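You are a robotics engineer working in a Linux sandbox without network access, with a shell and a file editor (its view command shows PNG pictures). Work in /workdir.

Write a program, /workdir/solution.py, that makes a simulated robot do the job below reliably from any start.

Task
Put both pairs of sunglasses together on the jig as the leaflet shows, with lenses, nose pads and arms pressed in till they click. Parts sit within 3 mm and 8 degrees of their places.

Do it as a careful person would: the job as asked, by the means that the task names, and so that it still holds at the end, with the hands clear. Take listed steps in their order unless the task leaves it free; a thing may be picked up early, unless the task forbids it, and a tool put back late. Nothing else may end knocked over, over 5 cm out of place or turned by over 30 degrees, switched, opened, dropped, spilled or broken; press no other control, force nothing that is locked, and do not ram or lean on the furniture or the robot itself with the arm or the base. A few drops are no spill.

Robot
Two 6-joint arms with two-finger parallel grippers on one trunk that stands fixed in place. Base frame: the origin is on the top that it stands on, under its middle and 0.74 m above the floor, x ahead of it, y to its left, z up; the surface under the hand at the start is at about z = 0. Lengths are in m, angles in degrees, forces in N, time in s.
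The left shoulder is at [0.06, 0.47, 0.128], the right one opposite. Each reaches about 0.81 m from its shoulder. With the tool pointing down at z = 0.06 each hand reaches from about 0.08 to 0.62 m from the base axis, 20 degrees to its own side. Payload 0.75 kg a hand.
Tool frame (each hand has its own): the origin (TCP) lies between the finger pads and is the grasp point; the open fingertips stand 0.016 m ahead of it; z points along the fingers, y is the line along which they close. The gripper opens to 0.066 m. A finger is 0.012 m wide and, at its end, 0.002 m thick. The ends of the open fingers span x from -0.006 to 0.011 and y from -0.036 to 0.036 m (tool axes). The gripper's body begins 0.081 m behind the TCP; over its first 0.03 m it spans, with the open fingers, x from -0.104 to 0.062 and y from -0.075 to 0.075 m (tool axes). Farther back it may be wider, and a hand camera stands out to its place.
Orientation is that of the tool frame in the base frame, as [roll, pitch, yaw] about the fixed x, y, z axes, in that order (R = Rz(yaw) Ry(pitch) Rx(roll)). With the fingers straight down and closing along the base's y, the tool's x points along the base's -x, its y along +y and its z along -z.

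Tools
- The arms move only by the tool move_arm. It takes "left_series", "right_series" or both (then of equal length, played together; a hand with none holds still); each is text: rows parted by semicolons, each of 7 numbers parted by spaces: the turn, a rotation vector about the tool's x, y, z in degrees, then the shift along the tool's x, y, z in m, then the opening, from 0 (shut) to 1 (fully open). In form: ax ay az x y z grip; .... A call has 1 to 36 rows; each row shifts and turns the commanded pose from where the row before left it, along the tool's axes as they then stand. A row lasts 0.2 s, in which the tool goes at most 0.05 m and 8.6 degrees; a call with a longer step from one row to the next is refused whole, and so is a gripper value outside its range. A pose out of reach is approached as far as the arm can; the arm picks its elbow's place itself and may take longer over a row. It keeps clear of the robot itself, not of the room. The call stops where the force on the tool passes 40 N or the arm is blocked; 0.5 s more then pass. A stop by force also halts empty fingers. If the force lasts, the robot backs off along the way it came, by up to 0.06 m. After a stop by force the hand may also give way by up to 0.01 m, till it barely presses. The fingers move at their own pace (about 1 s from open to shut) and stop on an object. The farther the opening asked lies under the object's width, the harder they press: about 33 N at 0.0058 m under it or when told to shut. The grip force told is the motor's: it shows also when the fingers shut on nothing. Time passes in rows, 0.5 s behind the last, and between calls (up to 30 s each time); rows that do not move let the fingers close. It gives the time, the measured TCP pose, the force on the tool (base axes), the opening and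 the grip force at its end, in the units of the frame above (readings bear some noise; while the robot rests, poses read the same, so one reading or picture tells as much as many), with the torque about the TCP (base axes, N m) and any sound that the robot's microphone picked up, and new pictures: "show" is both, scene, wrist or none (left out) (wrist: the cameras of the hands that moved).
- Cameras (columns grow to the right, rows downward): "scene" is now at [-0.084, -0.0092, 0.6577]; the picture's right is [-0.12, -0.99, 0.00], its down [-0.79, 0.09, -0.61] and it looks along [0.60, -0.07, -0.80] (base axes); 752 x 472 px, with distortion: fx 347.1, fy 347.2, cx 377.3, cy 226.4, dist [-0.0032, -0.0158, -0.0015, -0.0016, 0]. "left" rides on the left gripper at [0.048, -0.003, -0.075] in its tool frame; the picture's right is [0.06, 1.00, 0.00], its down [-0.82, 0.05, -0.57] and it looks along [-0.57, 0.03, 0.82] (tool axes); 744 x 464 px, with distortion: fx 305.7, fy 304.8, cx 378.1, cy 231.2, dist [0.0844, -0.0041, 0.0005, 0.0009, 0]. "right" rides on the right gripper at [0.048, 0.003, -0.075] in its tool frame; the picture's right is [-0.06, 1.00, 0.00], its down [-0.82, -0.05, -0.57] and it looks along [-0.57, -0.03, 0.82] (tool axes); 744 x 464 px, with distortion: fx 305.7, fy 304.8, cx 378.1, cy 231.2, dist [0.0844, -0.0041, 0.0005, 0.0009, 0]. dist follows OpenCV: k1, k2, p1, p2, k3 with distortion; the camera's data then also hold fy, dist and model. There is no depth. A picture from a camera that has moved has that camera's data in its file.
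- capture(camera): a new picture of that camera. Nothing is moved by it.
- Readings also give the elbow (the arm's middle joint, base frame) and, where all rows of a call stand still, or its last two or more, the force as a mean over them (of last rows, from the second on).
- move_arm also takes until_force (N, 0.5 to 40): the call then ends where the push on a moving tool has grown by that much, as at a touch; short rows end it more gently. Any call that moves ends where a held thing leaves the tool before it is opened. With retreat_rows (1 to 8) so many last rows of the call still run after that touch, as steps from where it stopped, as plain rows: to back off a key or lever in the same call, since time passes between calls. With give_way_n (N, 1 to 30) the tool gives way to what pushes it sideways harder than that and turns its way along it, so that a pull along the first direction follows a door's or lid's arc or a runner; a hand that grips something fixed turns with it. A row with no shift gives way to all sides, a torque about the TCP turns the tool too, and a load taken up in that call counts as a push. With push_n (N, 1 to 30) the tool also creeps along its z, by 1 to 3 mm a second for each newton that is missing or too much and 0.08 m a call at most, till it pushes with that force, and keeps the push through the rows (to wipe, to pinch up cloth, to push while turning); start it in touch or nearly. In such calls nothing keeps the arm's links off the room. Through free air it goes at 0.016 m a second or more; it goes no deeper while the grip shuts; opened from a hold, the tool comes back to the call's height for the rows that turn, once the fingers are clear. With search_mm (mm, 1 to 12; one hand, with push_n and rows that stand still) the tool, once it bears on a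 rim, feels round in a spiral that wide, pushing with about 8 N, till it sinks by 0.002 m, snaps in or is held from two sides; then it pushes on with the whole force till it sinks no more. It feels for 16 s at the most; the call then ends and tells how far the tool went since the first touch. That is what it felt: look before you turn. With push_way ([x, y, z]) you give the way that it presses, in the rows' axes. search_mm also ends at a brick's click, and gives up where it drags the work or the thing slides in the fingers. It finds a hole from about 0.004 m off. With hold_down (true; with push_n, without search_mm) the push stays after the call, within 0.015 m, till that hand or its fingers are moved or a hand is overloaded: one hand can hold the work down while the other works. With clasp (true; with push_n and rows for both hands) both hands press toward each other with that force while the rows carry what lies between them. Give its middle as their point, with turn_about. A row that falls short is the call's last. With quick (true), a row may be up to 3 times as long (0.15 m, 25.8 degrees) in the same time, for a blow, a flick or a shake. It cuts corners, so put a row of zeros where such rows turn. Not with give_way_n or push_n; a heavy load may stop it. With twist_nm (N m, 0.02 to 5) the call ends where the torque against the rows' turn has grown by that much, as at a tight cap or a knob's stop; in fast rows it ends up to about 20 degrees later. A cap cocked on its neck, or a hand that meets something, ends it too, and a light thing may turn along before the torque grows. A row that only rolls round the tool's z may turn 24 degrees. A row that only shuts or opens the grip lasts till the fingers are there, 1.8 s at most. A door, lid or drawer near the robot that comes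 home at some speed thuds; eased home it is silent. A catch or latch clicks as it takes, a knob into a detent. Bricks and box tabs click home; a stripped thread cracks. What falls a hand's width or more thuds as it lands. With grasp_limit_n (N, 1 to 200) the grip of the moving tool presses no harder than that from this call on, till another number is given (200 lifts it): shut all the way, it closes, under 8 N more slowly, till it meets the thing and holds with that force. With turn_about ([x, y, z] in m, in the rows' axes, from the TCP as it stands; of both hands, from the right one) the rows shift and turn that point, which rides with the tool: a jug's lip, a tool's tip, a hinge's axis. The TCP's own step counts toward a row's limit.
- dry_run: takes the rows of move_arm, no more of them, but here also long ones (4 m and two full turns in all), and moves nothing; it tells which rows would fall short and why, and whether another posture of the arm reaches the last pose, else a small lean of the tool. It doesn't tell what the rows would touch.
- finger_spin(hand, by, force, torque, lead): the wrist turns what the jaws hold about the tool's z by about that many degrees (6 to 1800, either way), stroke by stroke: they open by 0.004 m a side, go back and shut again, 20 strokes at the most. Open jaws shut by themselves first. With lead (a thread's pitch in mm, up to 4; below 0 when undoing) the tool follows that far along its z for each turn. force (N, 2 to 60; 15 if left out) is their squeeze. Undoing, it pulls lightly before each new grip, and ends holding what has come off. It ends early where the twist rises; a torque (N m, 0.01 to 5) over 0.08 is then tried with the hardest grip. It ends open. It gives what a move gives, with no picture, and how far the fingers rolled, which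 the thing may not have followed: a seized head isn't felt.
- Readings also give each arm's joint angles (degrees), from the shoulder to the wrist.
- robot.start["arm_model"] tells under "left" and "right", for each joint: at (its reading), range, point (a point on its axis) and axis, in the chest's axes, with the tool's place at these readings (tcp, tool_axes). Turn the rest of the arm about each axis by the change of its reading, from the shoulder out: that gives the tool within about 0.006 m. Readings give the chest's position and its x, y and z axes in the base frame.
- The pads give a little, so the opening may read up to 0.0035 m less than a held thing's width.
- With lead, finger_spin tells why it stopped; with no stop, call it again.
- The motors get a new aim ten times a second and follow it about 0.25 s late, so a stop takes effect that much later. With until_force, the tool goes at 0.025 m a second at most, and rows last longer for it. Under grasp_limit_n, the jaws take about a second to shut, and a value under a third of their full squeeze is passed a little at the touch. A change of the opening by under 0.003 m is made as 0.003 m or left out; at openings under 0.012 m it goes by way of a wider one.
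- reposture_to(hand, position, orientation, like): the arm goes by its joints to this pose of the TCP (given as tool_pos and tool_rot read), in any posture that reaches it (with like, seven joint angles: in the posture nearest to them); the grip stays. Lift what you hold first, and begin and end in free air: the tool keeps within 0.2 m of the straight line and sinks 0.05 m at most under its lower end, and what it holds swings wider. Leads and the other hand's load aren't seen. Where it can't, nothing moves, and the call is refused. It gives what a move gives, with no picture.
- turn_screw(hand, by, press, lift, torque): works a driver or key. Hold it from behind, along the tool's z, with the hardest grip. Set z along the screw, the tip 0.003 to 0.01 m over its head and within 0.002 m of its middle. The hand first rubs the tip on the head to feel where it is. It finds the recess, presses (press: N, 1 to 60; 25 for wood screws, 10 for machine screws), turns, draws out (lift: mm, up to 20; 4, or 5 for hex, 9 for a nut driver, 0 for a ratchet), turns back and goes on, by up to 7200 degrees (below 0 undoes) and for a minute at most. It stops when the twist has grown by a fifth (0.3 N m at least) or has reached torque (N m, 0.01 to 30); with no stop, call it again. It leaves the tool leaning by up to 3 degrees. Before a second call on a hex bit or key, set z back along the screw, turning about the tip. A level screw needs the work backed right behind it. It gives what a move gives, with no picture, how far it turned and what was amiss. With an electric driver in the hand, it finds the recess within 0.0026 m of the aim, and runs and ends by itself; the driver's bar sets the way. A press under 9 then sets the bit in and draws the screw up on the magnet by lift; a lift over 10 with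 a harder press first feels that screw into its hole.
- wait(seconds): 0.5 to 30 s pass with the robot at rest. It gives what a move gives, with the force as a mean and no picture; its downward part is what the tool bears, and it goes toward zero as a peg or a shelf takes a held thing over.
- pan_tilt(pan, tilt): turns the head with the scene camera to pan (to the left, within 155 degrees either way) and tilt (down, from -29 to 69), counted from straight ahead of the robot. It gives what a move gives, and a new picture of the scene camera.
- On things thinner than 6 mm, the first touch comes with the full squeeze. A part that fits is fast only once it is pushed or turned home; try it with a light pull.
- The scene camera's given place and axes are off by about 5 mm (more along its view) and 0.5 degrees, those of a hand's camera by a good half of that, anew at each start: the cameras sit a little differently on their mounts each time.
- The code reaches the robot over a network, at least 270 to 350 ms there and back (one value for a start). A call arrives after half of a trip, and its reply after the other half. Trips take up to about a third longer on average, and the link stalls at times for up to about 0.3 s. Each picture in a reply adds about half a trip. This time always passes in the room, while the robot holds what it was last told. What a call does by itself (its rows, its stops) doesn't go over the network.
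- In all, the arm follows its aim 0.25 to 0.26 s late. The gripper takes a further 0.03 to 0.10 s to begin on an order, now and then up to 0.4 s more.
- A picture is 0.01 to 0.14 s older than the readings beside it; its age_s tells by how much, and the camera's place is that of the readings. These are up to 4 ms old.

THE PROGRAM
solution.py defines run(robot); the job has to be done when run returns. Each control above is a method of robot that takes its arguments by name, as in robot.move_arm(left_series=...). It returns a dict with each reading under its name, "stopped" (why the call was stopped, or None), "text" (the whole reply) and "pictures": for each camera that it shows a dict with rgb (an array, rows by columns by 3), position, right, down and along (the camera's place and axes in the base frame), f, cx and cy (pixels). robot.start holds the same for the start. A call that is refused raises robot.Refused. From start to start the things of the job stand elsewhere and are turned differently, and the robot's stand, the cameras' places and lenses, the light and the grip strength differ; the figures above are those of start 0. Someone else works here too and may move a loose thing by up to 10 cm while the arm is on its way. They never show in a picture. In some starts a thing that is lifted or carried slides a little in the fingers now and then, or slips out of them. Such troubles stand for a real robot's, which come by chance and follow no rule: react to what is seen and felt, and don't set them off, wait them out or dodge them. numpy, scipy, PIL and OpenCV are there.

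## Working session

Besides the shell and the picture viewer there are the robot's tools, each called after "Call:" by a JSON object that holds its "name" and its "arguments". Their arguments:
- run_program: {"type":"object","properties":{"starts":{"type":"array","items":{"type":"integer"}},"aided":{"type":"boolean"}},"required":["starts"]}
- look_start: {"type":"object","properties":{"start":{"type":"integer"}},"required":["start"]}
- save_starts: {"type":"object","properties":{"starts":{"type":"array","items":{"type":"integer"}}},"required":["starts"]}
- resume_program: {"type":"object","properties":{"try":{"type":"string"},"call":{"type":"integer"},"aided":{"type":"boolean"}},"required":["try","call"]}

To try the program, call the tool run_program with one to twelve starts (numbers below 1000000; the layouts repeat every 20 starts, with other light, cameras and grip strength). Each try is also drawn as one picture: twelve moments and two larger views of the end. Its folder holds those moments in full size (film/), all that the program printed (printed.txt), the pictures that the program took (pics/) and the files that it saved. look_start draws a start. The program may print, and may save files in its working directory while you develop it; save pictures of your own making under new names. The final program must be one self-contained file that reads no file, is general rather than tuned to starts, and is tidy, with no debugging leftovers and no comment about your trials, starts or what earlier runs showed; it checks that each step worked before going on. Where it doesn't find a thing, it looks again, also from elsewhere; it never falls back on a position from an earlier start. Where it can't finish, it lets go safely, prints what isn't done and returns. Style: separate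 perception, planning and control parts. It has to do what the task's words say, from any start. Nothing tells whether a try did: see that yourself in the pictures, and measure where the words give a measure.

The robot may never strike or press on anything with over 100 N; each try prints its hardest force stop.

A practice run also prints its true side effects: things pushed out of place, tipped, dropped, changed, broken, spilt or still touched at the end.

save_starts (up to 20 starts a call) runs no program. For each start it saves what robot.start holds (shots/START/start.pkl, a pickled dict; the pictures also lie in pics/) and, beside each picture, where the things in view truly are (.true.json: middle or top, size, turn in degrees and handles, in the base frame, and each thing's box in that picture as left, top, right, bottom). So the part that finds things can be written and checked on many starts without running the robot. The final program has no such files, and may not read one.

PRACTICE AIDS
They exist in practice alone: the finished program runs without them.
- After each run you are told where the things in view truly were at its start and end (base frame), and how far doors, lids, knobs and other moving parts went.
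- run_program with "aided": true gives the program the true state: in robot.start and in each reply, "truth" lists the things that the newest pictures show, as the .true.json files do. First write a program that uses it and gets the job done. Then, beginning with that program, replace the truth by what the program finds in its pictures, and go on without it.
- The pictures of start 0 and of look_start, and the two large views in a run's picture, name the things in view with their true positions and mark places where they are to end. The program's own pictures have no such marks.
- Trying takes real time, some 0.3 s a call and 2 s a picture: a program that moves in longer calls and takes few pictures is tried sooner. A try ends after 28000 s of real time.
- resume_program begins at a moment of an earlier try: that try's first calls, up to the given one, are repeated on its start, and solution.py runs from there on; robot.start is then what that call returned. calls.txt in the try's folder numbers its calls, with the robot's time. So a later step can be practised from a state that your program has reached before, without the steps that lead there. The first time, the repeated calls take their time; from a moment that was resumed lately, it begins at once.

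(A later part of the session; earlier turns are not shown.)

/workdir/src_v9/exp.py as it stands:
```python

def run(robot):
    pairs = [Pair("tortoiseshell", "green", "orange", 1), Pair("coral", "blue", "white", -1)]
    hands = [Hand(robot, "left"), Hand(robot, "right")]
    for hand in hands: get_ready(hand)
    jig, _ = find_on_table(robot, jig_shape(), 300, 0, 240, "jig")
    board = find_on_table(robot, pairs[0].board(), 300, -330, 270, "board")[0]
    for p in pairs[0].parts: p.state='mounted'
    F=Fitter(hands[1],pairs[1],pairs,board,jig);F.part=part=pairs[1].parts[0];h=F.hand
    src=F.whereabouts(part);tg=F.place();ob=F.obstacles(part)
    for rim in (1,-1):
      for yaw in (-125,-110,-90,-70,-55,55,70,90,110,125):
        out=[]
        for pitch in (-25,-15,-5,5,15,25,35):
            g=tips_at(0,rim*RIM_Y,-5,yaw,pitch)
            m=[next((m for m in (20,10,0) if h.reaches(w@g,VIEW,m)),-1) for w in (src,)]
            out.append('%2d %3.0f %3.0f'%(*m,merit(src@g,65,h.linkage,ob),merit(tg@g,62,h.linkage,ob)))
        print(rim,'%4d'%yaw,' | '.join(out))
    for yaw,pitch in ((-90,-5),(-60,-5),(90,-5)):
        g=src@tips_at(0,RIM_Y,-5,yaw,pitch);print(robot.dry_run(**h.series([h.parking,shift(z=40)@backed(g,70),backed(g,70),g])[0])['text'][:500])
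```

```bash
cd /workdir && cat src/d_control.py src/devrun.py src/exp.py
```

```text
# ======================================================================================================
# Control: one arm with soft, sticky joints
# ======================================================================================================

FULL_OPENING = 66.0
JOINTS = [0, 1, 3, 4, 5, 6]                                 # base, shoulder, elbow and the three of the wrist
STRAIGHTEST = 28.0                                          # an elbow straighter than this steers the hand badly
FLATTEST = 10.0                                             # and so does a wrist that is bent less than this
WRIST = np.array([0.0, 0.0, -200.0])
FRICTION = np.array([0.13, 0.07, 0.38, 0.13, 0.3, 0.13])    # how far a moving joint trails its aim
LIFTING, SINKING = 2.25, 1.0                                # and the shoulder more, for each metre of reach
SAG = np.array([0.0, -0.75, -0.35, 0.0, 0.0, 0.0])          # the lead that just bears the arm's weight
CREEP = np.array([0.025, 0.08])                             # the share of its lead that a stuck shoulder or elbow creeps a second
STIFFNESS = np.array([6.3, 6.3, 6.3, 2.0, 2.0, 2.0])        # N m a degree
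SHOWN = np.array([1.4, 1.7, 2.0])                           # N m that the force reading shows for a degree of lead


class Trouble(Exception):
    """A step did not go as planned."""


class OutOfReach(Trouble):
    """The arm could not take a pose."""


class Linkage:
    """The arm's joints, from the shoulder out."""

    def __init__(self, start, side):
        model = start["arm_model"][side]
        self.at, self.ranges, axes, points = (np.array(model[key], float)[JOINTS] for key in ("at", "range", "axis", "point"))
        self.axes, self.points = unit(axes), 1000 * (points + start["chest position"])
        self.ranges[[2, 4], 0] = STRAIGHTEST, FLATTEST
        self.tool = pose(Rotation.from_matrix(np.transpose(model["tool_axes"])).as_matrix(),
                         1000 * np.add(model["tcp"], start["chest position"]))

    def follow(self, joints, point=(0, 0, 0)):
        """The tool's pose, and how a point of it shifts and the tool turns for one degree of each joint."""
        link, ways, pivots = pose(), [], []
        for axis, pivot, angle in zip(self.axes, self.points, joints - self.at):
            ways.append(link[:3, :3] @ axis)
            pivots.append(apply(link, pivot))
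            link = link @ shift(*pivot) @ turn(*axis * angle) @ shift(*-pivot)
        tool = link @ self.tool
        return tool, np.c_[np.radians(np.cross(ways, apply(tool, point) - pivots)), ways].T

    def slack(self, goal):
        """How far the joints stay from the ends of their ranges at a goal with the fingers down."""
        x, y = goal[:2, 3] - self.points[0, :2]
        base = np.degrees(np.arctan2(y, x))
        joints = np.array([base * self.axes[0, 2], 10, 80, 0, 90, (base - facing(goal)) * self.axes[0, 2]])
        for _ in range(12):
            tool, jacobian = self.follow(joints)
            change = np.linalg.solve(jacobian, gap(tool, goal))
            if np.abs(change).max() < 1:
                return np.minimum(joints - self.ranges[:, 0], self.ranges[:, 1] - joints).min()
            joints = joints + change / max(np.abs(change).max() / 25, 1)
        return -30.0


class Hand:
    """Keeps track of the aim that the motors were given, and steers by the lead of that aim, joint by joint."""

    def __init__(self, robot, side):
        self.robot, self.side = robot, side
        self.linkage = Linkage(robot.start, side)
        self.parking = tips_at(260, np.sign(self.linkage.points[0, 1]) * 440, 230)
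        self.clicks = 0
        self.take(robot.start)
        self.aim, self.grip = self.pose, self.opening
        self.mount = None
        self.rest = SAG.copy()
        self.braced = np.zeros(3)       # the wrist's lead against a push

    def take(self, reply):
        def reading(name):
            return np.array(reply[f"{self.side}_{name}"], float)
        self.reply = reply
        axes = Rotation.from_euler("xyz", reading("tool_rot"), degrees=True).as_matrix()
        self.pose = pose(axes, 1000 * reading("tool_pos"))
        self.opening = 1000 * float(reading("width"))
        self.force = reading("mean force" if f"{self.side}_mean force" in reply else "contact_force")
        self.joints = reading("joint angles")
        heard = " ".join(line for line in reply["text"].splitlines() if line.startswith("heard"))
        self.clicks += "snap" in heard or "click" in heard
        trace(self)  #dev
        if extra(self) or reply['stopped']: say('!!', reply['time_s'], reply['stopped'], extra(self))  #dev

    def jacobian(self, point=(0, 0, 0)):
        return self.linkage.follow(self.joints[JOINTS], point)[1]

    def friction(self, ways):
        """The leads that the first joints need to keep turning, each its way."""
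        reach = np.linalg.norm(apply(self.pose, WRIST)[:2] - self.linkage.points[0, :2]) / 1000
        leads = FRICTION[:len(ways)].copy()
        leads[1] += reach * (SINKING if ways[1] > 0 else LIFTING)
        return leads * ways

    def lead_now(self):
        return np.linalg.solve(self.jacobian(), gap(self.pose, self.aim))

    def strain(self):
        """The lead of the three big joints beyond their rest, as their motors' torques show it."""
        return -np.degrees(self.jacobian(WRIST)[:3, :3].T @ self.force) / 1000 / SHOWN

    def series(self, aims):
        """The rows that lead the aim through these poses, and where they leave it."""
        rows, now, last = [], self.aim, None
        for aim in aims:
            change = np.zeros(6) if aim is last else six(inv(now) @ aim)
            change, last = np.r_[np.round(change[:3], 1), np.round(change[3:], 2)], aim
            now = now @ step(change)
            rows.append("%.2f %.2f %.2f %.4f %.4f %.4f %.3f" % (*change[3:], *change[:3] / 1000, self.grip / FULL_OPENING))
        return {self.side + "_series": "; ".join(rows)}, now

    def falls_short(self, aims):
        """At which of these poses, taken in turn, the arm would fall short."""
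        found = re.search(r"fall short: row ([\d, ]+)", self.robot.dry_run(**self.series(aims)[0])["text"])
        return [int(row) - 1 for row in re.findall(r"\d+", found[1])] if found else []

    def homeward(self, tool):
        """The level direction from a pose to the shoulder."""
        return unit((self.linkage.points[0] - tool[:3, 3]) * [1, 1, 0])

    def reaches(self, goal, back, margin):
        """Whether the hand can come in to a goal from so far back, with a margin to the robot's own body."""
        nearer = shift(*margin * (self.homeward(goal) - [0.5, 0, 0.3])) @ goal
        way = [self.parking, shift(z=40) @ backed(goal, back), backed(nearer, back), nearer]
        return max(self.falls_short(way), default=0) < 2

    def send(self, aims, **options):
        """Leads the aim through these poses, one a row."""
        for first in range(0, len(aims), 36):
            start, (rows, aim) = self.pose, self.series(aims[first:first + 36])
            try:
                self.take(self.robot.move_arm(**rows, **options))
            except self.robot.Refused as refusal:
                raise Trouble("a move was refused") from refusal
            self.aim = aim
            if self.reply["stopped"] or "out of reach" in self.reply["text"]:
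                self.aim = self.pose
                raise Trouble(self.reply["stopped"]) if self.reply["stopped"] else OutOfReach("a pose is out of reach")
            self.learn_rest(distance(start, self.pose))

    def learn_rest(self, way):
        """Follows the lead at which shoulder and elbow rest: it changes with the posture, so the more after a long way."""
        strain = self.strain()
        if np.abs(strain).max() < 1.6:
            self.rest[1:3] += min(0.25 + way / 250, 0.8) * (self.lead_now()[:3] - strain - self.rest[:3])[1:]
            self.rest[1:3] = np.clip(self.rest[1:3], -2, 1.5)

    def glide(self, *aims, pace=30.0, hold=0):
        """Straight lines through the aims, at pace mm a row, with a pause at each corner."""
        path, start = [], self.aim
        for aim in aims:
            way = gap(start, aim)
            count = int(max(np.linalg.norm(way[:3]) / pace, np.linalg.norm(way[3:]) / 7)) + 1
            path += 2 * path[-1:] + [moved(start, way * (k + 1) / count) for k in range(count)]
            start = aim
        self.send(path + path[-1:] * hold)

    def resting(self):
        """The lead with which each joint just stays where it is, in free air."""
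        wrist, self.braced = np.clip(self.lead_now()[3:] - self.braced, -2, 2), np.zeros(3)
        self.rest[3:] = np.clip(self.rest[3:], wrist - FRICTION[3:], wrist + FRICTION[3:])
        return self.rest

    def move(self, *goals, pace=30.0):
        """Straight lines through the goals, allowing for the arm's sag."""
        sag = self.jacobian() @ self.resting()
        self.glide(*[moved(goal, sag) for goal in goals], pace=pace)

    def slide(self, goal, pace=8.0):
        """A short straight line, on which each joint's aim leads by its friction, so that none falls behind."""
        jacobian = self.jacobian()
        ways = np.clip(np.linalg.solve(jacobian, gap(self.pose, goal)) / 0.4, -1, 1)
        lead = jacobian @ (self.resting() + self.friction(ways))
        self.glide(moved(self.pose, lead), moved(goal, lead), pace=pace)
        say('   slide', apply(self.pose, TIPS) - apply(goal, TIPS), gap(self.pose, goal)[3:])  #dev

    def nudge(self, goal, point, pace=8.0):
        """Slides a point of the tool to its place at the goal, without turning."""
        self.slide(shift(*apply(goal, point) - apply(self.pose, point)) @ self.pose, pace)

    def astray(self):
        """Whether the motors' aim seems to differ from the one that was given, as after a way near a joint's limit."""
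        return (np.abs(self.lead_now()[:3] - self.strain() - SAG[:3] / 2) > [0.9, 1.6, 1.5]).any()

    def renew_aim(self):
        """In free air, gives the aim outright, so that it is known for certain again."""
        for lift in (0, 5, 15, 30):
            aim = shift(z=lift) @ moved(self.pose, self.jacobian()[:, :3] @ self.rest[:3])
            angles = Rotation.from_matrix(aim[:3, :3]).as_euler("xyz", degrees=True)
            try:
                self.take(self.robot.reposture_to(hand=self.side, position=list(aim[:3, 3] / 1000),
                                                  orientation=list(angles), like=list(self.joints)))
            except self.robot.Refused:
                say('refused')  #dev
                continue
            self.aim = aim
            return

    def set_grip(self, opening):
        self.grip = opening
        self.send([self.aim] * 2)

    def lead(self, lead, wrist=(0, 0, 0), hold=3):
        """Sets the big joints' aims so far beyond where they would rest, and turns the wrist's aims by so much."""
        lead = np.r_[self.rest[:3] + lead, self.lead_now()[3:] + wrist]
        self.glide(moved(self.pose, self.jacobian() @ lead), hold=hold)

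    def relax(self, hold=0):
        self.bear(np.zeros(3), np.zeros(3), hold)

    def miss(self, goal, point):
        """Where the shoulder alone would bring a point of the tool beside its place at the goal, and its height."""
        sink = self.jacobian(point)[:3, 1]
        miss = apply(goal, point) - apply(self.pose, point)
        return (miss - sink * miss[2] / sink[2])[:2], -miss[2]

    def settle(self, goal, point, across, above, rounds=14):
        """Brings a point of the tool over its place at the goal: within across, at a height in the range above."""
        t0 = self.reply['time_s']  #dev
        low = 99  #dev
        lead = np.zeros(3)
        for count in range(rounds):
            aside, height = self.miss(goal, point)
            if count: low = min(low, height - above[0])  #dev
            if np.linalg.norm(aside) < across and above[0] <= height <= above[1]:
                break
            jacobian, spare = self.jacobian(point), height - above[0] + 1
            miss = np.r_[aside, 0] * (spare > 0) + jacobian[:3, 1] / jacobian[2, 1] * (np.mean(above) - height)
            wrist = np.linalg.solve(jacobian, np.r_[miss, gap(self.pose, goal)[3:]])[3:]
            wrist *= (np.abs(wrist) > (0.7 if count == 0 else 1.3)) & (spare > 0)
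            need = np.r_[np.linalg.solve(jacobian[:3, :3], miss - jacobian[:3, 3:] @ wrist), wrist]
            falls = np.maximum(-jacobian[2] * need, 0)
            if falls.sum() > max(spare, 0.1):       # the joints that lift go ahead, as any of them may stick
                need[falls > 0.2] *= max(spare, 0) / falls.sum()
            reach = np.abs(need[:3]) * np.linalg.norm(jacobian[:3, :3], axis=0)
            need[:3] *= reach > [0.4 * across, 0.3 * (above[1] - above[0]), 0.4 * across]
            lead, seconds = self.lead_for(need[:3], lead)
            j0 = self.joints[JOINTS]  #dev
            self.lead(lead, need[3:], max(3, int((seconds - 1) / 0.2)))
            if VERBOSE: say('      ', aside, '%.2f' % height, 'need', need, 'lead', lead, '%.1f' % seconds, 'went', self.joints[JOINTS] - j0, self.strain())  #dev
        aside, height = self.miss(goal, point)
        say('   settle', count, '%.0fs' % (self.reply['time_s'] - t0), aside, '%.2f' % height, gap(self.pose, goal)[3:], self.rest[1:3], 'low %.1f' % min(low, height - above[0]), 'elbow', self.joints[3])  #dev
        return np.linalg.norm(aside)

    def lead_for(self, need, last):
        """The leads that turn the joints as needed, and for how long: big steps by slipping, small ones by creeping."""
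        slips, friction = np.abs(need) > [0, 0.2, 0.15], np.abs(self.friction(np.where(need > 0, 1, -1)))
        lead = np.where(slips, np.abs(need) + friction, 0)
        creep, most = np.abs(need[1:]) / CREEP, 0.9 * friction[1:]
        seconds = 0 if slips[1:].any() else np.clip((creep / most).max(), 1.5, 5)
        lead[1:] = np.where(slips[1:], lead[1:], np.minimum(creep / max(seconds, 1.5), most))
        if need[0] * last[0] > 0:
            lead[0] = max(lead[0], min(abs(self.lead_now()[0]), 3 * friction[0]) + abs(need[0]))
        return np.sign(need) * lead, seconds

    def leaning(self):
        """The lead with which the shoulder just lets the hand down on what is under it."""
        return self.friction([0, 1, 0]) + [0, 0.27, 0]

    def sink(self, point, lowest):
        """Lets the shoulder alone down gently, till a point of the tool rests on something or is this low."""
        heights = [np.inf, np.inf, apply(self.pose, point)[2]]
        while heights[-1] > lowest and heights[-3] - heights[-1] > 0.3 and len(heights) < 16:
            self.lead(self.leaning())
            heights.append(apply(self.pose, point)[2])
        say('   sink', np.array(heights[2:]) - lowest)  #dev

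    def bear(self, point, force, hold=3):
        """Has a point of the tool push with this force, or come nearer to what it is to push on."""
        lead = np.degrees(self.jacobian(point)[:3].T @ force) / 1000 / STIFFNESS
        wrist, self.braced, rest = lead[3:] - self.braced, lead[3:], self.rest.copy()
        self.lead(lead[:3] + self.friction([0, np.any(force), 0]), wrist, hold)
        self.rest = rest                # a push would pass for a change in it

    def picture(self):
        self.send([self.aim] * 2, show="wrist")
        picture = Picture(self.reply["pictures"][self.side])
        if self.mount is not None:
            picture.pose = self.pose @ self.mount
            for body in finger_bodies(self.opening):
                picture.blind(apply(inv(self.mount), body))
        return picture




import pickle
np.set_printoptions(precision=2,suppress=True,linewidth=170)
def say(*a):
    with open('dev.txt','a') as f: print(*a,file=f)
def extra(h):
    keys=('stops so far','stopped in','time_s','left_','right_','chest','head','left j','right j')
    return [l for l in h.reply['text'].split('\n') if not l.startswith(keys)]
LOG=[]
def note(name,pic,shape,fit,guess,hand):
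    n=getattr(pic,'n',None)
    if n is None: n=pic.n=note.n=getattr(note,'n',0)+1
    say('  %3d %-6s %.2f %3d'%(n,name,fit.share,fit.count),six(inv(guess)@fit.pose))
    LOG.append(dict(n=n,name=name,shape=dict(shape.__dict__),pose=fit.pose,guess=guess,cam=pic.pose,blinds=list(pic.blinds),side=hand.side,tool=hand.pose,opening=hand.opening,time=hand.reply['time_s'],key=int(pic.rgb[::7,::7].astype(int).sum()),truth=hand.reply.get('truth')))
    with open('log.pkl','ab') as f: pickle.dump(LOG[-1],f)
def trace(h):
    if hasattr(h,'aim'):
        with open('trace.pkl','ab') as f: pickle.dump(dict(t=h.reply['time_s'],side=h.side,aim=h.aim,pose=h.pose,joints=h.joints,force=h.force,moment=h.reply[h.side+'_moment'],rest=h.rest.copy(),lead=h.lead_now(),strain=h.strain(),opening=h.opening),f)
def truth(r,name):
    return [(t.get('name'),np.round(1000*np.array(t.get('middle',t.get('centre',t.get('top',[0,0,0])))),1)) for t in r.get('truth',[]) if name in t.get('name','')]
def restore(robot,run,n,index,held=False,rest=None):
    import glob
    L=[]
    with open(glob.glob(f'/workdir/runs/{run}*')[0]+'/log.pkl','rb') as f:
        while 1:
            try: L.append(pickle.load(f))
            except EOFError: break
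    L=[e for e in L if e['n']<=n];side=L[-1]['side']
    last=lambda name:[e for e in L if e['name']==name and e['side']==side][-1]
    h=Hand(robot,side);h.mount=inv(L[-1]['tool'])@L[-1]['cam']
    pairs=[Pair("tortoiseshell","green","orange",1),Pair("coral","blue","white",-1)];parts=pairs[0].parts+pairs[1].parts
    for p in parts[:index]: p.state='mounted'
    F=Fitter(h,pairs[index//6],pairs,last('board')['pose'],last('jig')['pose']);F.part=parts[index]
    if index%6: F.front=inv(F.jig)@last('front')['pose']
    if held: e=last('held');F.held=F.gripped=inv(e['tool'])@e['pose'];F.part.state='held';h.grip=0
    if rest is not None: h.rest[1:3]=rest
    F.bearings=True;h.renew_aim()
    return F
VERBOSE=0

_check,_let,_hover,_lay=Fitter.check_seat,Fitter.let_go,Fitter.hover,Fitter.lay
def _rng(s): return np.random.default_rng(int(abs(s.hand.robot.start['left_tool_pos'][0]*1e4)+s.hand.reply['time_s']))
def _way(s):
    r=_rng(s);a=r.uniform(0,6.28);return r.uniform(3,5)*np.array([np.cos(a),np.sin(a),0]),r.uniform(-2,2)
def hover(s,clear,across,x=0.0):
    _hover(s,clear,across,x)
    if s.part is s.pair.front and getattr(s,'did',0)==1:
        w,yaw=_way(s);s.did=2;say('PERTURB',w,yaw)
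        s.hand.settle(s.place()@shift(*w)@shift(z=clear+1)@turn(z=yaw)@inv(s.held),s.held[:3,3],0.7,(0,2))
def check(s):
    if s.pair.name=='tortoiseshell' and s.part.kind is PAD and not hasattr(s,'did'):
        s.did=1;s.pair.join();s.start_on(s.pair.front);s.part.state,s.part.lies='loose',s.jig@s.front;s.front=shift(*s.pair.nest)
    else: _check(s)
def let(s,back):
    if s.pair.name=='coral' and s.part.kind is ARM and s.clicked():
        w,yaw=_way(s);say('PERTURB',w);h=s.hand;h.relax();p=h.pose
        h.slide(shift(z=5)@p,pace=2);h.slide(shift(*w)@shift(z=5)@p,pace=2);h.settle(shift(*w)@shift(z=4)@p,s.held[:3,3],0.7,(-1,1));h.sink(s.held[:3,3],apply(p,s.held[:3,3])[2]+2)
    _let(s,back)
def lay(s):
    if s.pair.name=='tortoiseshell' and s.part in s.pair.parts[2:5] and not hasattr(s.part,'did'):
        s.part.did=1;say('PUTBACK');s.put_back()
    else: _lay(s)
Fitter.check_seat,Fitter.let_go,Fitter.hover,Fitter.lay=check,let,hover,lay
```

```bash
cd /workdir && cat src/e_planning.py
```

```text
# ======================================================================================================
# Planning: the parts and their order, how to hold each, and ways round what stands up
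# ======================================================================================================

VIEW = 70.0           # how far back along the fingers the hand first looks at its goal
DECK = 60.0           # all but the arms lies under this height
STEADY = 65.0         # above this height an arm that leans a little is too far off to go by
RACK_LIFT = 50.0      # how far an arm is drawn up out of its rack
RACK_LEAN = -0.9      # how the arms lean in their rack
ROOM = 16.0           # the room that is worth seeking round the hand near a goal that it has seen
BLIND = 28.0          # and the room that it needs till then
LEAST_MERIT = -12.0   # a grasp with less has no room for the fingers


@dataclasses.dataclass(eq=False)
class Kind:
    """A kind of part: its shape, and the ways to hold it."""

    name: str
    shape: Shape
    width: float            # between the fingers
    opening: int            # how far they open to take it
    release: int            # and at least to leave it
    play: tuple             # how far it may move, in its own axes, as it is gripped
    grasps: list
    askew: tuple = ()       # more grasps, for when it lies askew
    turns: range = range(1)
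    gripped_at: float = 0   # how far to one side of its origin it is gripped
    flat: bool = False      # whether the fingers turn it square
    standing: tuple = ()    # the places of the arms that stand up from it


FRONT = Kind("front", front_shape(), 2 * RIM_RADIUS, 65, 62, (2, 2, 1, 2, 1, 2), gripped_at=RIM_Y,
             grasps=[tips_at(0, -side * RIM_Y, -5, side * yaw, pitch) for yaws in ((90, 70, 110, 60), (-55, -46))
                     for pitch in (-5, 5, 15, 25) for yaw in yaws for side in (-1, 1)])
LENS = Kind("lens", lens_shape(), 2 * LENS_RADIUS, 55, 53, (1, 1, 0.5, 2, 2, 0.1), turns=range(-120, 121, 15),
            grasps=[tips_at(0, 0, -5, 0, pitch) for pitch in (-7, -12, 0)],
            askew=tuple(tips_at(0, 0, 0, 0, pitch) for pitch in (10, -22, 20, -32, 31, 42)))
PAD = Kind("nose pad", pad_shape(), 2 * PAD_HALF_WIDTH, 36, 24, (1, 0.5, 0.3, 0.5, 2, 0.5), flat=True,
           grasps=[tips_at(0, 0, 4.5, 0, pitch) for pitch in (16, 20, 24)])
ARM = Kind("arm", arm_shape(), 2 * ARM_HALF_WIDTH, 36, 18, (0.25, 0.5, 0.3, 0.4, 1.2, 0.3), flat=True, standing=((0, 0, 0),),
           grasps=[tips_at(0, 0, height, 0, pitch) for height, pitch in ((43, 39), (43, 47), (58, 29))])


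class Part:
    """One part, with its place on its board and its place on the front."""

    def __init__(self, kind, colour, on_board, on_front):
        self.kind, self.colour = kind, colour
        self.on_board, self.on_front = np.array(on_board, float), np.array(on_front, float)
        self.state = "on board"             # later "held", "laid" at its place, "loose" elsewhere, "lost" or "mounted"
        self.lies = None                    # its pose when it is loose, or about where it was lost
        self.joined = False                 # whether it has come to count as a piece of the front


class Pair:
    """One pair of sunglasses: its parts in the leaflet's order, and its nest on the jig."""

    def __init__(self, colour, lens_colour, pad_colour, nest_side):
        self.name = colour
        self.nest = np.array([0, nest_side * NEST_Y, NEST_Z])
        self.seated = False                 # whether the last look showed the front in its nest
        sides = (-nest_side, nest_side)
        self.parts = [
            Part(FRONT, colour, (-55, 0, 20), (0, 0, 0)),
            *(Part(LENS, lens_colour, (8.1, side * 50, 21.6), (0, side * RIM_Y, LEDGE)) for side in sides),
            Part(PAD, pad_colour, (13.1, 0, 19.9), (PEG_X, 0, BRIDGE_TOP)),
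            *(Part(ARM, colour, (65.1, side * 35, 10), (SOCKET_X, side * SOCKET_Y, SOCKET_TOP - TENON)) for side in sides)]
        self.front = self.parts[0]

    def those(self, state, but=None):
        return [part for part in self.parts if part.state == state and part is not but and not part.joined]

    def join(self):
        """Makes one part of the front and all that is mounted on it, to be held by an arm if it has one."""
        arms = tuple(part.on_front for part in self.parts if part.kind is ARM and part.state == "mounted")
        kind = dataclasses.replace(FRONT, shape=self.glasses())
        if arms:
            kind = dataclasses.replace(ARM, name=kind.name, shape=kind.shape, play=kind.play, gripped_at=SOCKET_Y, standing=arms,
                                       grasps=[shift(*arm) @ grasp for grasp in ARM.grasps for arm in arms])
        for part in self.those("mounted", self.front):
            part.joined = True
        self.front.kind = kind

    def board(self):
        """The board's shape with what lies on it."""
        shape = board_shape()
        for part in self.those("on board"):
            shape.add(part.kind.shape, part.on_board, STEADY)
        return shape

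    def glasses(self):
        """The shape of what is put together so far. A part that is only laid just hides what is under it."""
        shape = Shape()
        for part in self.those("mounted"):
            shape.add(part.kind.shape, part.on_front, STEADY)
        for part in self.those("laid"):
            shape.behind(part.kind.shape, part.on_front)
        return shape


def loaded_jig(pairs):
    shape = jig_shape()
    for pair in pairs:
        shape.add(pair.glasses(), pair.nest)
    return shape


def bare_jig(pairs):
    shape = jig_shape()
    for pair in pairs:
        shape.behind(pair.glasses(), pair.nest)
    return shape


def arms_of(part, where):
    """Points on the arms that stand up from a part with this pose."""
    return [apply(where @ shift(*place), ARM.shape.points[::4]) for place in part.kind.standing]


def standing_arms(pair, board, pairs, jig, but=None):
    """Points on the arms that stand in this pair's board, on the jig or loose."""
    things = [(part, board @ shift(*part.on_board)) for part in pair.those("on board", but)]
    things += [(part, part.lies) for part in pair.those("loose", but)]
    things += [(part, jig @ shift(*other.nest + part.on_front))
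               for other in pairs for state in ("laid", "mounted") for part in other.those(state, but)]
    return np.vstack([points for thing in things for points in arms_of(*thing)] + [1e4 * UP])


def room(tool, boxes, obstacles):
    """How near the hand comes to any of these points."""
    points = apply(inv(tool), obstacles)[:, None]
    return np.linalg.norm(np.maximum(0, np.maximum(boxes[:, ::2] - points, points - boxes[:, 1::2])), axis=2).min()


def standoffs(tool, least, boxes, obstacles):
    """How far back along the fingers the hand may stop for its first look at a goal: the roomiest and nearest first."""
    ways = least + np.arange(0, 121, 20)
    return sorted(ways, key=lambda way: way / 40 - min(room(backed(tool, way), boxes, obstacles), BLIND))


def merit(tool, opening, linkage, obstacles):
    """How well the hand can come to a goal: by the room round it and by the slack in its joints."""
    tools = [backed(tool, way) for way in (0, VIEW / 2, VIEW, 1.7 * VIEW)]
    rooms = [room(tool, hand_boxes(opening), obstacles) for tool in tools]
    slack = min(linkage.slack(tool) for tool in tools[:3:2])
    return min(*rooms, ROOM) - 3 * max(5 - min(rooms), 0) + min(rooms[2] - BLIND, 0) / 4 - 2 * max(14 - slack, 0)


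def inward(part):
    """The turn of a lens that has the hand's camera look toward the bridge."""
    return -90 * np.sign(part.on_front[1]) * (part.kind is LENS)


def plan_turns(part, grasp, target, linkage, obstacles):
    """The turns that a part can be laid down with, the best first: each with its merit. Only a lens has a choice."""
    kind = part.kind
    angles = [angle for angle in kind.turns if kind is not LENS or abs(angle) >= 60]
    merits = [merit(target @ turn(z=angle) @ grasp, kind.release, linkage, obstacles) - abs(angle - inward(part)) / 30
              for angle in angles]
    return [(worth, turn(z=angle)) for worth, angle in sorted(zip(merits, angles), reverse=True)]


def plan_grasps(part, source, target, linkage, round_source, round_target):
    """The ways to take a part, the best first: the merit, the grasp, and the turns where it is taken and laid."""
    kind, plans = part.kind, []
    askew = list(kind.askew) if part.state == "loose" else []
    free = kind.width / 2 * np.sin(np.radians(tilt(source)))        # the room under the middle of a part that leans
    for rank, grasp in enumerate(kind.grasps + askew):
        if part.state == "loose":           # the fingertips must stay above what it lies on
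            grasp = shift(z=max(0.3 - apply(grasp, TIPS)[2], 0)) @ grasp
        laying, laid = plan_turns(part, grasp, target, linkage, round_target)[0]
        for taken in kind.turns:
            tool = source @ turn(z=taken) @ grasp
            dip = max(abs(tool[2, :3] @ (TIP_NEAR - TIP_FAR)) / 2 - free, 0) if askew else 0
            taking = merit(tool, kind.opening, linkage, round_source) - abs(taken + inward(part)) / 30
            taking -= 30 * abs(tool[2, 1]) + 4 * dip
            worth = min(taking, laying) + 0.2 * max(taking, laying) - 5 * rank / len(kind.grasps + askew)
            plans.append((worth, (grasp, turn(z=taken), laid)))
    return sorted(plans, key=lambda plan: -plan[0])


def plan_release(tool, obstacles):
    """The opening that leaves the most room both round a standing arm and beside the fingers, as they draw back."""
    def spare(opening):
        return min((opening - ARM.width) / 2, *(room(backed(tool, way), finger_boxes(opening), obstacles) for way in range(0, 81, 20)))
    return max(range(ARM.release, 45, 4), key=spare)


def by_merit(plans):
    """Plans that leave room for the fingers, each with a margin to the robot's own body, the best first."""
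    options = itertools.product([plan for plan in plans if plan[0] > LEAST_MERIT][:40], (20, 10, 0))
    return [(plan, margin) for (_, plan), margin in sorted(options, key=lambda option: -option[0][0] - option[1] / 4)]


def pinched(held, kind):
    """A part's pose in the tool frame once the fingers have centred it and turned it square to their pads."""
    if kind.flat:
        held = shift(*TIPS) @ turn(*np.degrees(np.cross(held[:3, 1], [0, np.sign(held[1, 1]), 0]))) @ shift(*-TIPS) @ held
    middle = apply(held, [0, np.sign(apply(inv(held), TIPS)[1]) * kind.gripped_at, 0])
    return shift(y=-middle[1]) @ held


def slidable(off):
    """Whether a lens with this pose relative to its place lies on that rim, so that it can be slid in."""
    return np.linalg.norm(off[:2, 3]) < 22 and tilt(off) < 12 and off[2, 3] < 9


def plan_ways(start, goal, boxes, linkage, obstacles):
    """Ways that keep clear, the lowest first: back along the fingers, across (round the near side if need be) and in."""
    def raised(tool):
        lowest = apply(tool, boxes[:, [[x, y, z] for x in (0, 1) for y in (2, 3) for z in (4, 5)]])[..., 2].min()
        tools = {lift: backed(tool, max(DECK + lift - lowest, 0) / -tool[2, 2]) for lift in (0, 30, 70, 110, 150)}
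        return [(lift, tool, linkage.slack(tool)) for lift, tool in tools.items()]

    def keeps_clear(corners, care):
        """The room that is needed grows as the hand leaves the place that it has seen."""
        gone = 0.0
        for leg, (a, b) in enumerate(zip(corners, corners[1:])):
            way = gap(a, b)
            length = np.linalg.norm(way[:3]) + 2 * np.linalg.norm(way[3:])
            for share in np.linspace(0, 1, int(length / 12) + 2):
                needed = min(max(first_room + 0.15 * (gone + share * length), 8 * np.sign(leg)), last_room)
                if room(moved(a, share * way), boxes, obstacles) < care * needed - 1.5:
                    return False
            gone += length
        return True

    first_room, last_room = min(room(start, boxes, obstacles) - 4, 8), min(room(goal, boxes, obstacles), BLIND + 4)
    start_slack = linkage.slack(start)
    options = sorted(itertools.product(raised(start), raised(goal), (0, 60, 120), (0.5, 0.15, 0.85)),
                     key=lambda way: way[0][0] + way[1][0] + way[2] + 200 * abs(way[3] - 0.5))
    for care in (1.0, 0.7, 0.4):
        for (_, first, first_slack), (_, last, last_slack), back, turned in options:
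            x, y = (first[:2, 3] + last[:2, 3]) / 2
            middle = shift(x - back, y, max(first[2, 3], last[2, 3]))
            middle = middle @ fingers_down(facing(first) + turned * (facing(last) - facing(first)),
                                           -np.degrees(np.arcsin((first[2, 0] + last[2, 0]) / 2)))
            corners = [start, first, middle, last, goal]
            roomy = first_slack > min(20 * care - 14, start_slack - 1) and last_slack > 20 * care - 14
            if roomy and keeps_clear(corners, care) and linkage.slack(middle) > 5:
                if care < 1: say('   way', care)  #dev
                yield [corner for corner, before in zip(corners[1:], corners) if not np.allclose(corner, before)]
```

```bash
cd /workdir && sed -n 1,380p src/f_job.py
```

```text
# ======================================================================================================
# The job
# ======================================================================================================

GOOD = 0.6            # the share of a shape's edges that must be found for it to count as seen
PUSHES = range(4, 45, 4)
HARDEST = 30.0        # no push is made harder once the force reads this much
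STEPS = 24            # how many steps, failed ones included, one part may take


class Moved(Trouble):
    """The board or the jig is not where it was last seen."""


class Hopeless(Exception):
    """Nothing is left to try."""


def get_ready(hand):
    """Parks the hand clear of the work, and measures where its camera sits."""
    hand.grip = FULL_OPENING
    hand.move(hand.parking, pace=40)
    tries = []
    for pitch in (0, 25, -25):
        hand.move(hand.parking @ turn(y=-pitch))
        tries.append(camera_mount(hand.picture(), hand.pose, hand.opening))
        if tries[-1][1] > 0.8:
            break
    hand.mount = max(tries, key=lambda found: found[1])[0]
    say('mount', hand.side, six(hand.mount), [t[1] for t in tries])  #dev


def scene_pictures(robot, x, y):
    """Pictures from the head: as it stands, and then turned to look at a place in several ways."""
    yield Picture(robot.capture(camera="scene")["pictures"]["scene"])
    pan = float(np.degrees(np.arctan2(y, x)))
    for pan, down in ((pan / 2, 55), (pan, 45), (pan, 65)):
        yield Picture(robot.pan_tilt(pan=pan, tilt=down)["pictures"]["scene"])


def find_on_table(robot, shapes, x, y, reach, name):
    """Where the jig or a board stands, within reach of a place, and the picture that shows it in one of these shapes."""
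    for picture in scene_pictures(robot, x, y):
        for shape in shapes:
            guesses = scan(picture, shape, (x, y, 0), (reach, reach), np.arange(-60, 61, 4))
            fit = best_of([refine(picture, shape, guess, [8, 8, 2, 0.3, 0.3, 4], (4, 3, 2, 2)) for guess in guesses])
            say(' ', name, '%.2f' % fit.share, six(fit.pose))  #dev
            if fit.share > GOOD - 0.05:
                return fit.pose, picture
    raise Hopeless(f"the {name} is nowhere to be seen")


def likeness(pair, board, picture):
    """How many of the parts on a board have this pair's colours."""
    return sum(picture.shows(part.colour, apply(board, part.kind.shape.tops() + part.on_board)) for part in pair.parts)


class Fitter:
    """One hand putting one pair together. Board and jig are kept as this hand's camera last saw them."""

    def __init__(self, hand, pair, pairs, board, jig):
        self.hand, self.pair, self.pairs = hand, pair, pairs
        self.board, self.jig = board, jig
        self.bearings = False               # whether this hand has seen both since the scene camera did
        self.front = shift(*pair.nest)      # the front's pose on the jig
        self.part = None                    # the part in work
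        self.gripped = self.held = None     # its pose in the tool frame, as gripped and as last seen
        self.planned = None                 # and as it was when its way to the jig was planned
        self.felt = None                    # the height of its place, once a touch has shown it
        self.barred = []                    # the plans that have proved out of reach
        self.misled = []                    # the places where it was looked for in vain
        self.laid = pose()                  # the turn that a round part is laid with
        self.clicks = 0                     # the clicks heard before this part
        self.drags = 0                      # how often it was slid since it was last held
        self.returning = False              # whether it is on its way back to the board

    # -- looking ---------------------------------------------------------------------------------------

    def picture(self):
        """A picture from the hand, in which a held part is measured anew and then left out."""
        picture = self.hand.picture()
        if self.part and self.part.state == "held":
            self.measure_held(picture)
            for body in self.part.kind.shape.hulls():
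                picture.blind(apply(inv(self.hand.mount) @ self.held, body))
        return picture

    def holds(self):
        return abs(self.hand.opening + 1 - self.part.kind.width) < 2.5

    def measure_held(self, picture):
        kind, tool = self.part.kind, self.hand.pose
        if not self.holds():
            raise Trouble(f"the {kind.name} is not between the fingers")
        fit, slid = in_fingers(picture, kind.shape, tool, self.gripped, kind.play)
        if kind not in (PAD, ARM) and fit.share > GOOD and np.linalg.norm(self.held_off()) < 14:
            return                          # this near, the edges of its seat would mislead a finer measure
        if slid.share > GOOD and slid.share > fit.share + 0.08 and slid.count > fit.count + 4:
            say('   SLID', fit.share, fit.count, slid.share, slid.count, six(inv(self.gripped) @ inv(tool) @ slid.pose))  #dev
            fit, self.gripped = slid, inv(tool) @ slid.pose
        note('held', picture, kind.shape, fit, tool @ self.gripped, self.hand)  #dev
        if fit.share > GOOD:
            self.held = inv(tool) @ fit.pose

    def find(self, picture, shapes, guess, doubt, name):
        """The pose of the board or the jig, within doubt mm of the guess: with its load, or else bare."""
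        fit = Fit(guess)
        for shape in shapes:
            if fit.share < GOOD - 0.05:
                fit = best_of([fit, locate(picture, shape, guess, max(doubt, 4), (doubt / 10) ** 2)])
                if fit.share < GOOD + 0.1 and doubt < 30:
                    fit = best_of([fit, locate(picture, shape, guess, min(3 * doubt, 30))])
                note(name, picture, shape, fit, guess, self.hand)  #dev
        if fit.share < GOOD - 0.1 or fit.count < 40:
            raise Moved(f"the {name} is not where it was")
        return fit.pose

    def see_board(self, picture, doubt):
        self.board = self.find(picture, (self.pair.board(), board_shape()), self.board, doubt, "board")

    def see_jig(self, picture, doubt):
        self.jig = self.find(picture, (loaded_jig(self.pairs), bare_jig(self.pairs)), self.jig, doubt, "jig")

    def see_surroundings(self, picture, doubt):
        """Sees the board and the jig anew, if they are near a loose part."""
        for see, thing, size in ((self.see_board, self.board, (150, 150)), (self.see_jig, self.jig, (115, 235))):
            if (np.abs(apply(inv(thing), self.part.lies[:3, 3])[:2]) < size).all():
                with contextlib.suppress(Moved):
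                    see(picture, doubt)

    def is_the_part(self, picture, fit):
        """Whether a fit shows the part in work, and not its twin or something of its shape."""
        part = self.part
        twins = [self.whereabouts(other) for other in self.pair.parts if other.kind is part.kind and other is not part]
        return (fit.share > GOOD and all(np.linalg.norm(gap(twin, fit.pose)[:2]) > 20 for twin in twins)
                and (part.kind is ARM or picture.shows(part.colour, apply(fit.pose, part.kind.shape.tops()))))

    def see_source(self, doubt):
        """Looks at the part that is to be picked up, and gives its pose."""
        picture, part = self.picture(), self.part
        if part.state == "on board":
            self.see_board(picture, doubt)
            shape = Shape().add(part.kind.shape).behind(board_shape(), -part.on_board)
            spread = [2, 2, 0.2, 0.2, 0.2, 2] if part.kind in (FRONT, LENS) else [0.3, 0.3, 0.1, 0.3, 0.25, 1]
            guess = self.whereabouts(part) @ turn(y=RACK_LEAN * (part.kind is ARM))
            fit = refine(picture, shape, guess, spread)
            note('part', picture, shape, fit, guess, self.hand)  #dev
            if fit.share > GOOD:
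                return fit.pose
            part.state, part.lies, doubt = "loose", guess, 15
        elif doubt >= 15:
            self.see_surroundings(picture, doubt)
        fit = locate(picture, part.kind.shape, part.lies, max(doubt, 4))
        note('loose', picture, part.kind.shape, fit, part.lies, self.hand)  #dev
        if not self.is_the_part(picture, fit):
            part.state = "lost"
            self.misled.append(part.lies)
            raise Trouble(f"the {part.kind.name} is not where it was")
        part.lies = fit.pose
        return fit.pose

    def spot(self, picture, x, y, reach):
        """Searches a picture for the lost part, within reach of a place, and tells whether it shows."""
        part, shape = self.part, self.part.kind.shape
        yaws = [0] if part.kind is LENS else np.arange(-180, 180, 6)
        guesses = [guess for level in (-5, 10, 25)
                   for guess in scan(picture, shape, (x, y, self.board[2, 3] + level), (reach, reach), yaws)
                   if picture.shows(part.colour, apply(guess, shape.tops()))]
        fits = [fit for fit in (locate(picture, shape, guess, 12) for guess in guesses) if self.is_the_part(picture, fit)]
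        fresh = [fit for fit in fits if all(distance(fit.pose, place) > 20 for place in self.misled)]
        note('spot', picture, shape, best_of(fresh or fits or [Fit(part.lies)]), part.lies, self.hand)  #dev
        if fits:
            part.state, part.lies = "loose", best_of(fresh or fits).pose
        return bool(fits)

    def whereabouts(self, part):
        """Where a part of this pair is taken to be."""
        if part.state == "on board":
            return self.board @ shift(*part.on_board)
        return self.jig @ self.front @ shift(*part.on_front) if part.state in ("laid", "mounted") else part.lies

    def place(self):
        """The pose that the part is to have."""
        return self.board @ shift(*self.part.on_board) if self.returning else self.jig @ self.front @ shift(*self.part.on_front)

    def see_target(self, doubt):
        """Looks at where the part is to go: as a rule, at the jig and at the front on it."""
        picture = self.picture()
        if self.returning:
            self.see_board(picture, doubt)
            return picture
        self.see_jig(picture, doubt)
        if self.part.state == "held" and self.swung():
            raise Trouble(f"the {self.part.kind.name} has swung in the fingers")
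        if self.part is not self.pair.front:
            guess = self.jig @ shift(*self.front[:2, 3], NEST_Z) @ turn(z=heading(self.front))
            fit = refine(picture, self.pair.glasses(), guess, [0.4, 0.4, 0.15, 0.1, 0.1, 0.3], (3, 2, 2))
            note('front', picture, self.pair.glasses(), fit, self.jig @ shift(*self.pair.nest), self.hand)  #dev
            if fit.share > GOOD:
                self.front = inv(self.jig) @ fit.pose
        if self.part.kind is ARM and doubt <= 3:
            fit = refine(picture, socket_shape(), self.place(), [0.3, 0.3, 0.15, 0.02, 0.02, 0.05], (3, 2, 2))
            note('socket', picture, socket_shape(), fit, self.place(), self.hand)  #dev
            if fit.share > GOOD:
                self.front = inv(self.jig) @ fit.pose @ shift(*-self.part.on_front)
            if self.felt is not None and self.part.state == "held":      # a touch tells the distance better
                sight = self.place()[:3, 3] + TENON * UP - picture.pose[:3, 3]
                say('   felt', '%.2f' % (self.felt - self.place()[2, 3]))  #dev
                self.jig = shift(*sight * np.clip(self.felt - self.place()[2, 3], -3, 3) / sight[2]) @ self.jig
        return picture

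    def see_laid(self):
        """Looks at the part that was let go of, and gives its pose relative to its place."""
        picture, kind = self.see_target(5), self.part.kind
        fit = locate(picture, kind.shape, self.place() @ shift(z=1), 3)
        for doubt in (10, 22):
            if fit.share < GOOD + 0.1:
                fit = best_of([fit, locate(picture, kind.shape, self.place() @ shift(z=3), doubt)])
        note('placed', picture, kind.shape, fit, self.place(), self.hand)  #dev
        if fit.share < GOOD:
            self.part.state, self.part.lies = "lost", self.place()
            raise Trouble(f"the {kind.name} is not at its place")
        return inv(self.place()) @ fit.pose

    def seems_seated(self, picture):
        """Measures the jig and the glasses on it apart, and tells whether both rims show on their seats."""
        self.jig = self.find(picture, [bare_jig(self.pairs)], self.jig, 10, "jig")
        nest = self.jig @ shift(*self.pair.nest)
        fit, rims = lying(picture, self.pair.glasses(), nest), np.outer((-1, 1), (0, RIM_Y, 0))
        note('seat', picture, self.pair.glasses(), fit, nest, self.hand)  #dev
        say('   seat %.1f' % np.linalg.norm((apply(inv(nest) @ fit.pose, rims) - rims)[:, :2], axis=1).max())  #dev
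        return fit.share > GOOD and np.linalg.norm((apply(inv(nest) @ fit.pose, rims) - rims)[:, :2], axis=1).max() < 1.8

    def view(self, place, height):
        """Takes the hand to where it looks down on a place, and gives its picture."""
        self.travel(*[place @ tips_at(x, 0, height + z) for z in (0, 40, 80) for x in (-45, -10, -90)])
        return self.picture()

    def get_bearings(self):
        """A first look at the jig and at the board, from well above."""
        self.see_jig(self.view(self.jig @ shift(y=self.pair.nest[1]), 130), 30)
        if self.pair.those("on board"):
            self.see_board(self.view(self.board, 190), 30)
        self.bearings = True

    def look_round(self):
        """Finds the jig and the board anew with the scene camera."""
        robot, self.bearings = self.hand.robot, False
        self.travel(self.hand.parking)
        self.jig, _ = find_on_table(robot, (loaded_jig(self.pairs), bare_jig(self.pairs)), *self.jig[:2, 3], 140, "jig")
        with contextlib.suppress(Hopeless):                 # parts that lie askew can hide too much of it
            self.board, _ = find_on_table(robot, (self.pair.board(), board_shape()), *self.board[:2, 3], 140, "board")

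    # -- moving ----------------------------------------------------------------------------------------

    def obstacles(self, but=None):
        return standing_arms(self.pair, self.board, self.pairs, self.jig, but)

    def boxes(self):
        """Boxes that cover the hand, and what it holds or else the gap between its fingers."""
        if not (self.part and self.part.state == "held"):
            return np.vstack([hand_boxes(self.hand.grip), hand_boxes(0)])
        points = apply(self.held, np.vstack(self.part.kind.shape.hulls()))
        return np.vstack([hand_boxes(self.part.kind.width), np.c_[points.min(0), points.max(0)].ravel()])

    def travel(self, *goals):
        """Goes to the first of these poses that there is a way to, and gives its number."""
        hand = self.hand
        for number, goal in enumerate(goals):
            for corners in itertools.islice(plan_ways(hand.pose, goal, self.boxes(), hand.linkage, self.obstacles()), 40):
                short = hand.falls_short(corners)
                if not short:
                    hand.move(*corners)
                    if hand.astray():
                        say('astray')  #dev
                        hand.renew_aim()
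                    return number
                if short == [len(corners) - 1] and goal is not goals[-1]:
                    break
        raise OutOfReach("there is no way to a pose")

    def stand_off(self, goal, least):
        """Goes to where the hand can first look at a goal, and gives how far back along the fingers that is."""
        ways = standoffs(goal, least, self.boxes(), self.obstacles())
        return ways[self.travel(*[backed(goal, way) for way in ways])]

    def approach(self, goal, look, ways):
        """Comes in along the fingers to a goal, with a look from each of these distances; a look gives the goal anew."""
        first = self.stand_off(goal, ways[0])
        goal = look(15)
        for way in ways if first > ways[0] + 30 else ways[1:]:
            self.hand.slide(backed(goal, way), pace=25)
            goal = look(6)
        return goal

    def over(self, height, x=0.0):
        """The tool's pose that has the held part so high over its place."""
        return self.place() @ shift(x, 0, height) @ self.laid @ inv(self.held)

    def held_off(self):
        """The held part's offset from its place."""
        return apply(inv(self.place()) @ self.hand.pose, self.held[:3, 3])

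    def sunk_in(self, height):
        """Whether the held part is less than so high over its place."""
        off = self.held_off()
        if np.linalg.norm(off[:2]) > 4:
            raise Trouble(f"the {self.part.kind.name} has strayed from its place")
        return off[2] < height

    def bring(self, clear):
        """Carries the held part nearly to its place, with looks on the way in."""
        def look(doubt):
            self.see_target(doubt)
            return self.over(clear)

        if self.part.kind is ARM:
            self.travel(*[self.over(clear + 22, x) for x in (-62, -50, -38)])
            look(15)
            self.hand.slide(self.over(clear + 16, -22), pace=20)
            look(6)
            self.hand.slide(self.over(clear + 10))
            look(4)
        else:
            self.approach(self.over(clear), look, (VIEW - 15, 18))
        self.hand.slide(self.over(clear + 4))
        self.hand.settle(self.over(clear), self.held[:3, 3], 1.0, (0.5, 3), rounds=5)

    def hover(self, clear, across, x=0.0):
        """Steers the held part till a picture shows it just over its place."""
        for tolerance in across + np.array([0.1, 0.15, 0.25, 0.4, 0.6]):
            self.see_target(3)
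            aside, height = self.hand.miss(self.over(clear, x), self.held[:3, 3])
            say('   miss', aside, '%.2f' % height)  #dev
            if np.linalg.norm(aside) < tolerance and -0.5 < height < 2.2:
                return
            aside = self.hand.settle(self.over(clear, x), self.held[:3, 3], across, (0, 1.8), rounds=10)
        if aside > 1.2:
            raise Trouble(f"the {self.part.kind.name} does not come to rest over its place")

    def lower(self, rim, sunk, across):
        """Lets the held part down till it has sunk past the rim of its socket, or the top of its peg."""
        hand = self.hand
        for x in (0, 0, 0, 0.8, -0.8, 1.5, -1.5):
            self.hover(rim + 1.2, across, x)
            hand.sink(self.held[:3, 3], self.place()[2, 3] + sunk - 0.7)
            touched = apply(hand.pose, self.held[:3, 3])[2]
            say('   off', self.held_off())  #dev
            if self.sunk_in(sunk):
                return
            self.press(self.held[:3, 3], (3, 5), rim + 4)           # over the chamfer
            self.see_target(3)
            say('   off seen', self.held_off())  #dev
            if self.clicked() or self.sunk_in(sunk):
                return
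            self.felt = touched - rim
            hand.relax()
            hand.settle(self.over(rim + 2), self.held[:3, 3], 1.5, (-0.5, 2.5), rounds=5)
        raise Trouble(f"the {self.part.kind.name} does not find its place")

    def set_down(self, clear):
        self.bring(clear)
        self.hover(clear, 0.4)
        self.hand.sink(self.held[:3, 3], self.place()[2, 3])

    def let_go(self, back):
        """Opens the fingers and draws them back so far, and on with looks while an arm stands between them."""
        hand, part = self.hand, self.part
        hand.relax()
        part.state = "mounted" if self.clicked() else "laid"
        left = shift(z=self.held_off()[2]) @ self.laid @ inv(self.held)
        hand.set_grip(plan_release(hand.pose, self.obstacles(part)) if part.kind.standing else part.kind.release)
        hand.slide(backed(hand.pose, back))
        for back in range(back + 25, 150, 25):
            if all(room(hand.pose, hand_boxes(0), arm) > 12 for arm in arms_of(part, self.place())):
                return
            self.see_target(4)
            hand.slide(backed(self.place() @ left, back))

    def clicked(self):
```

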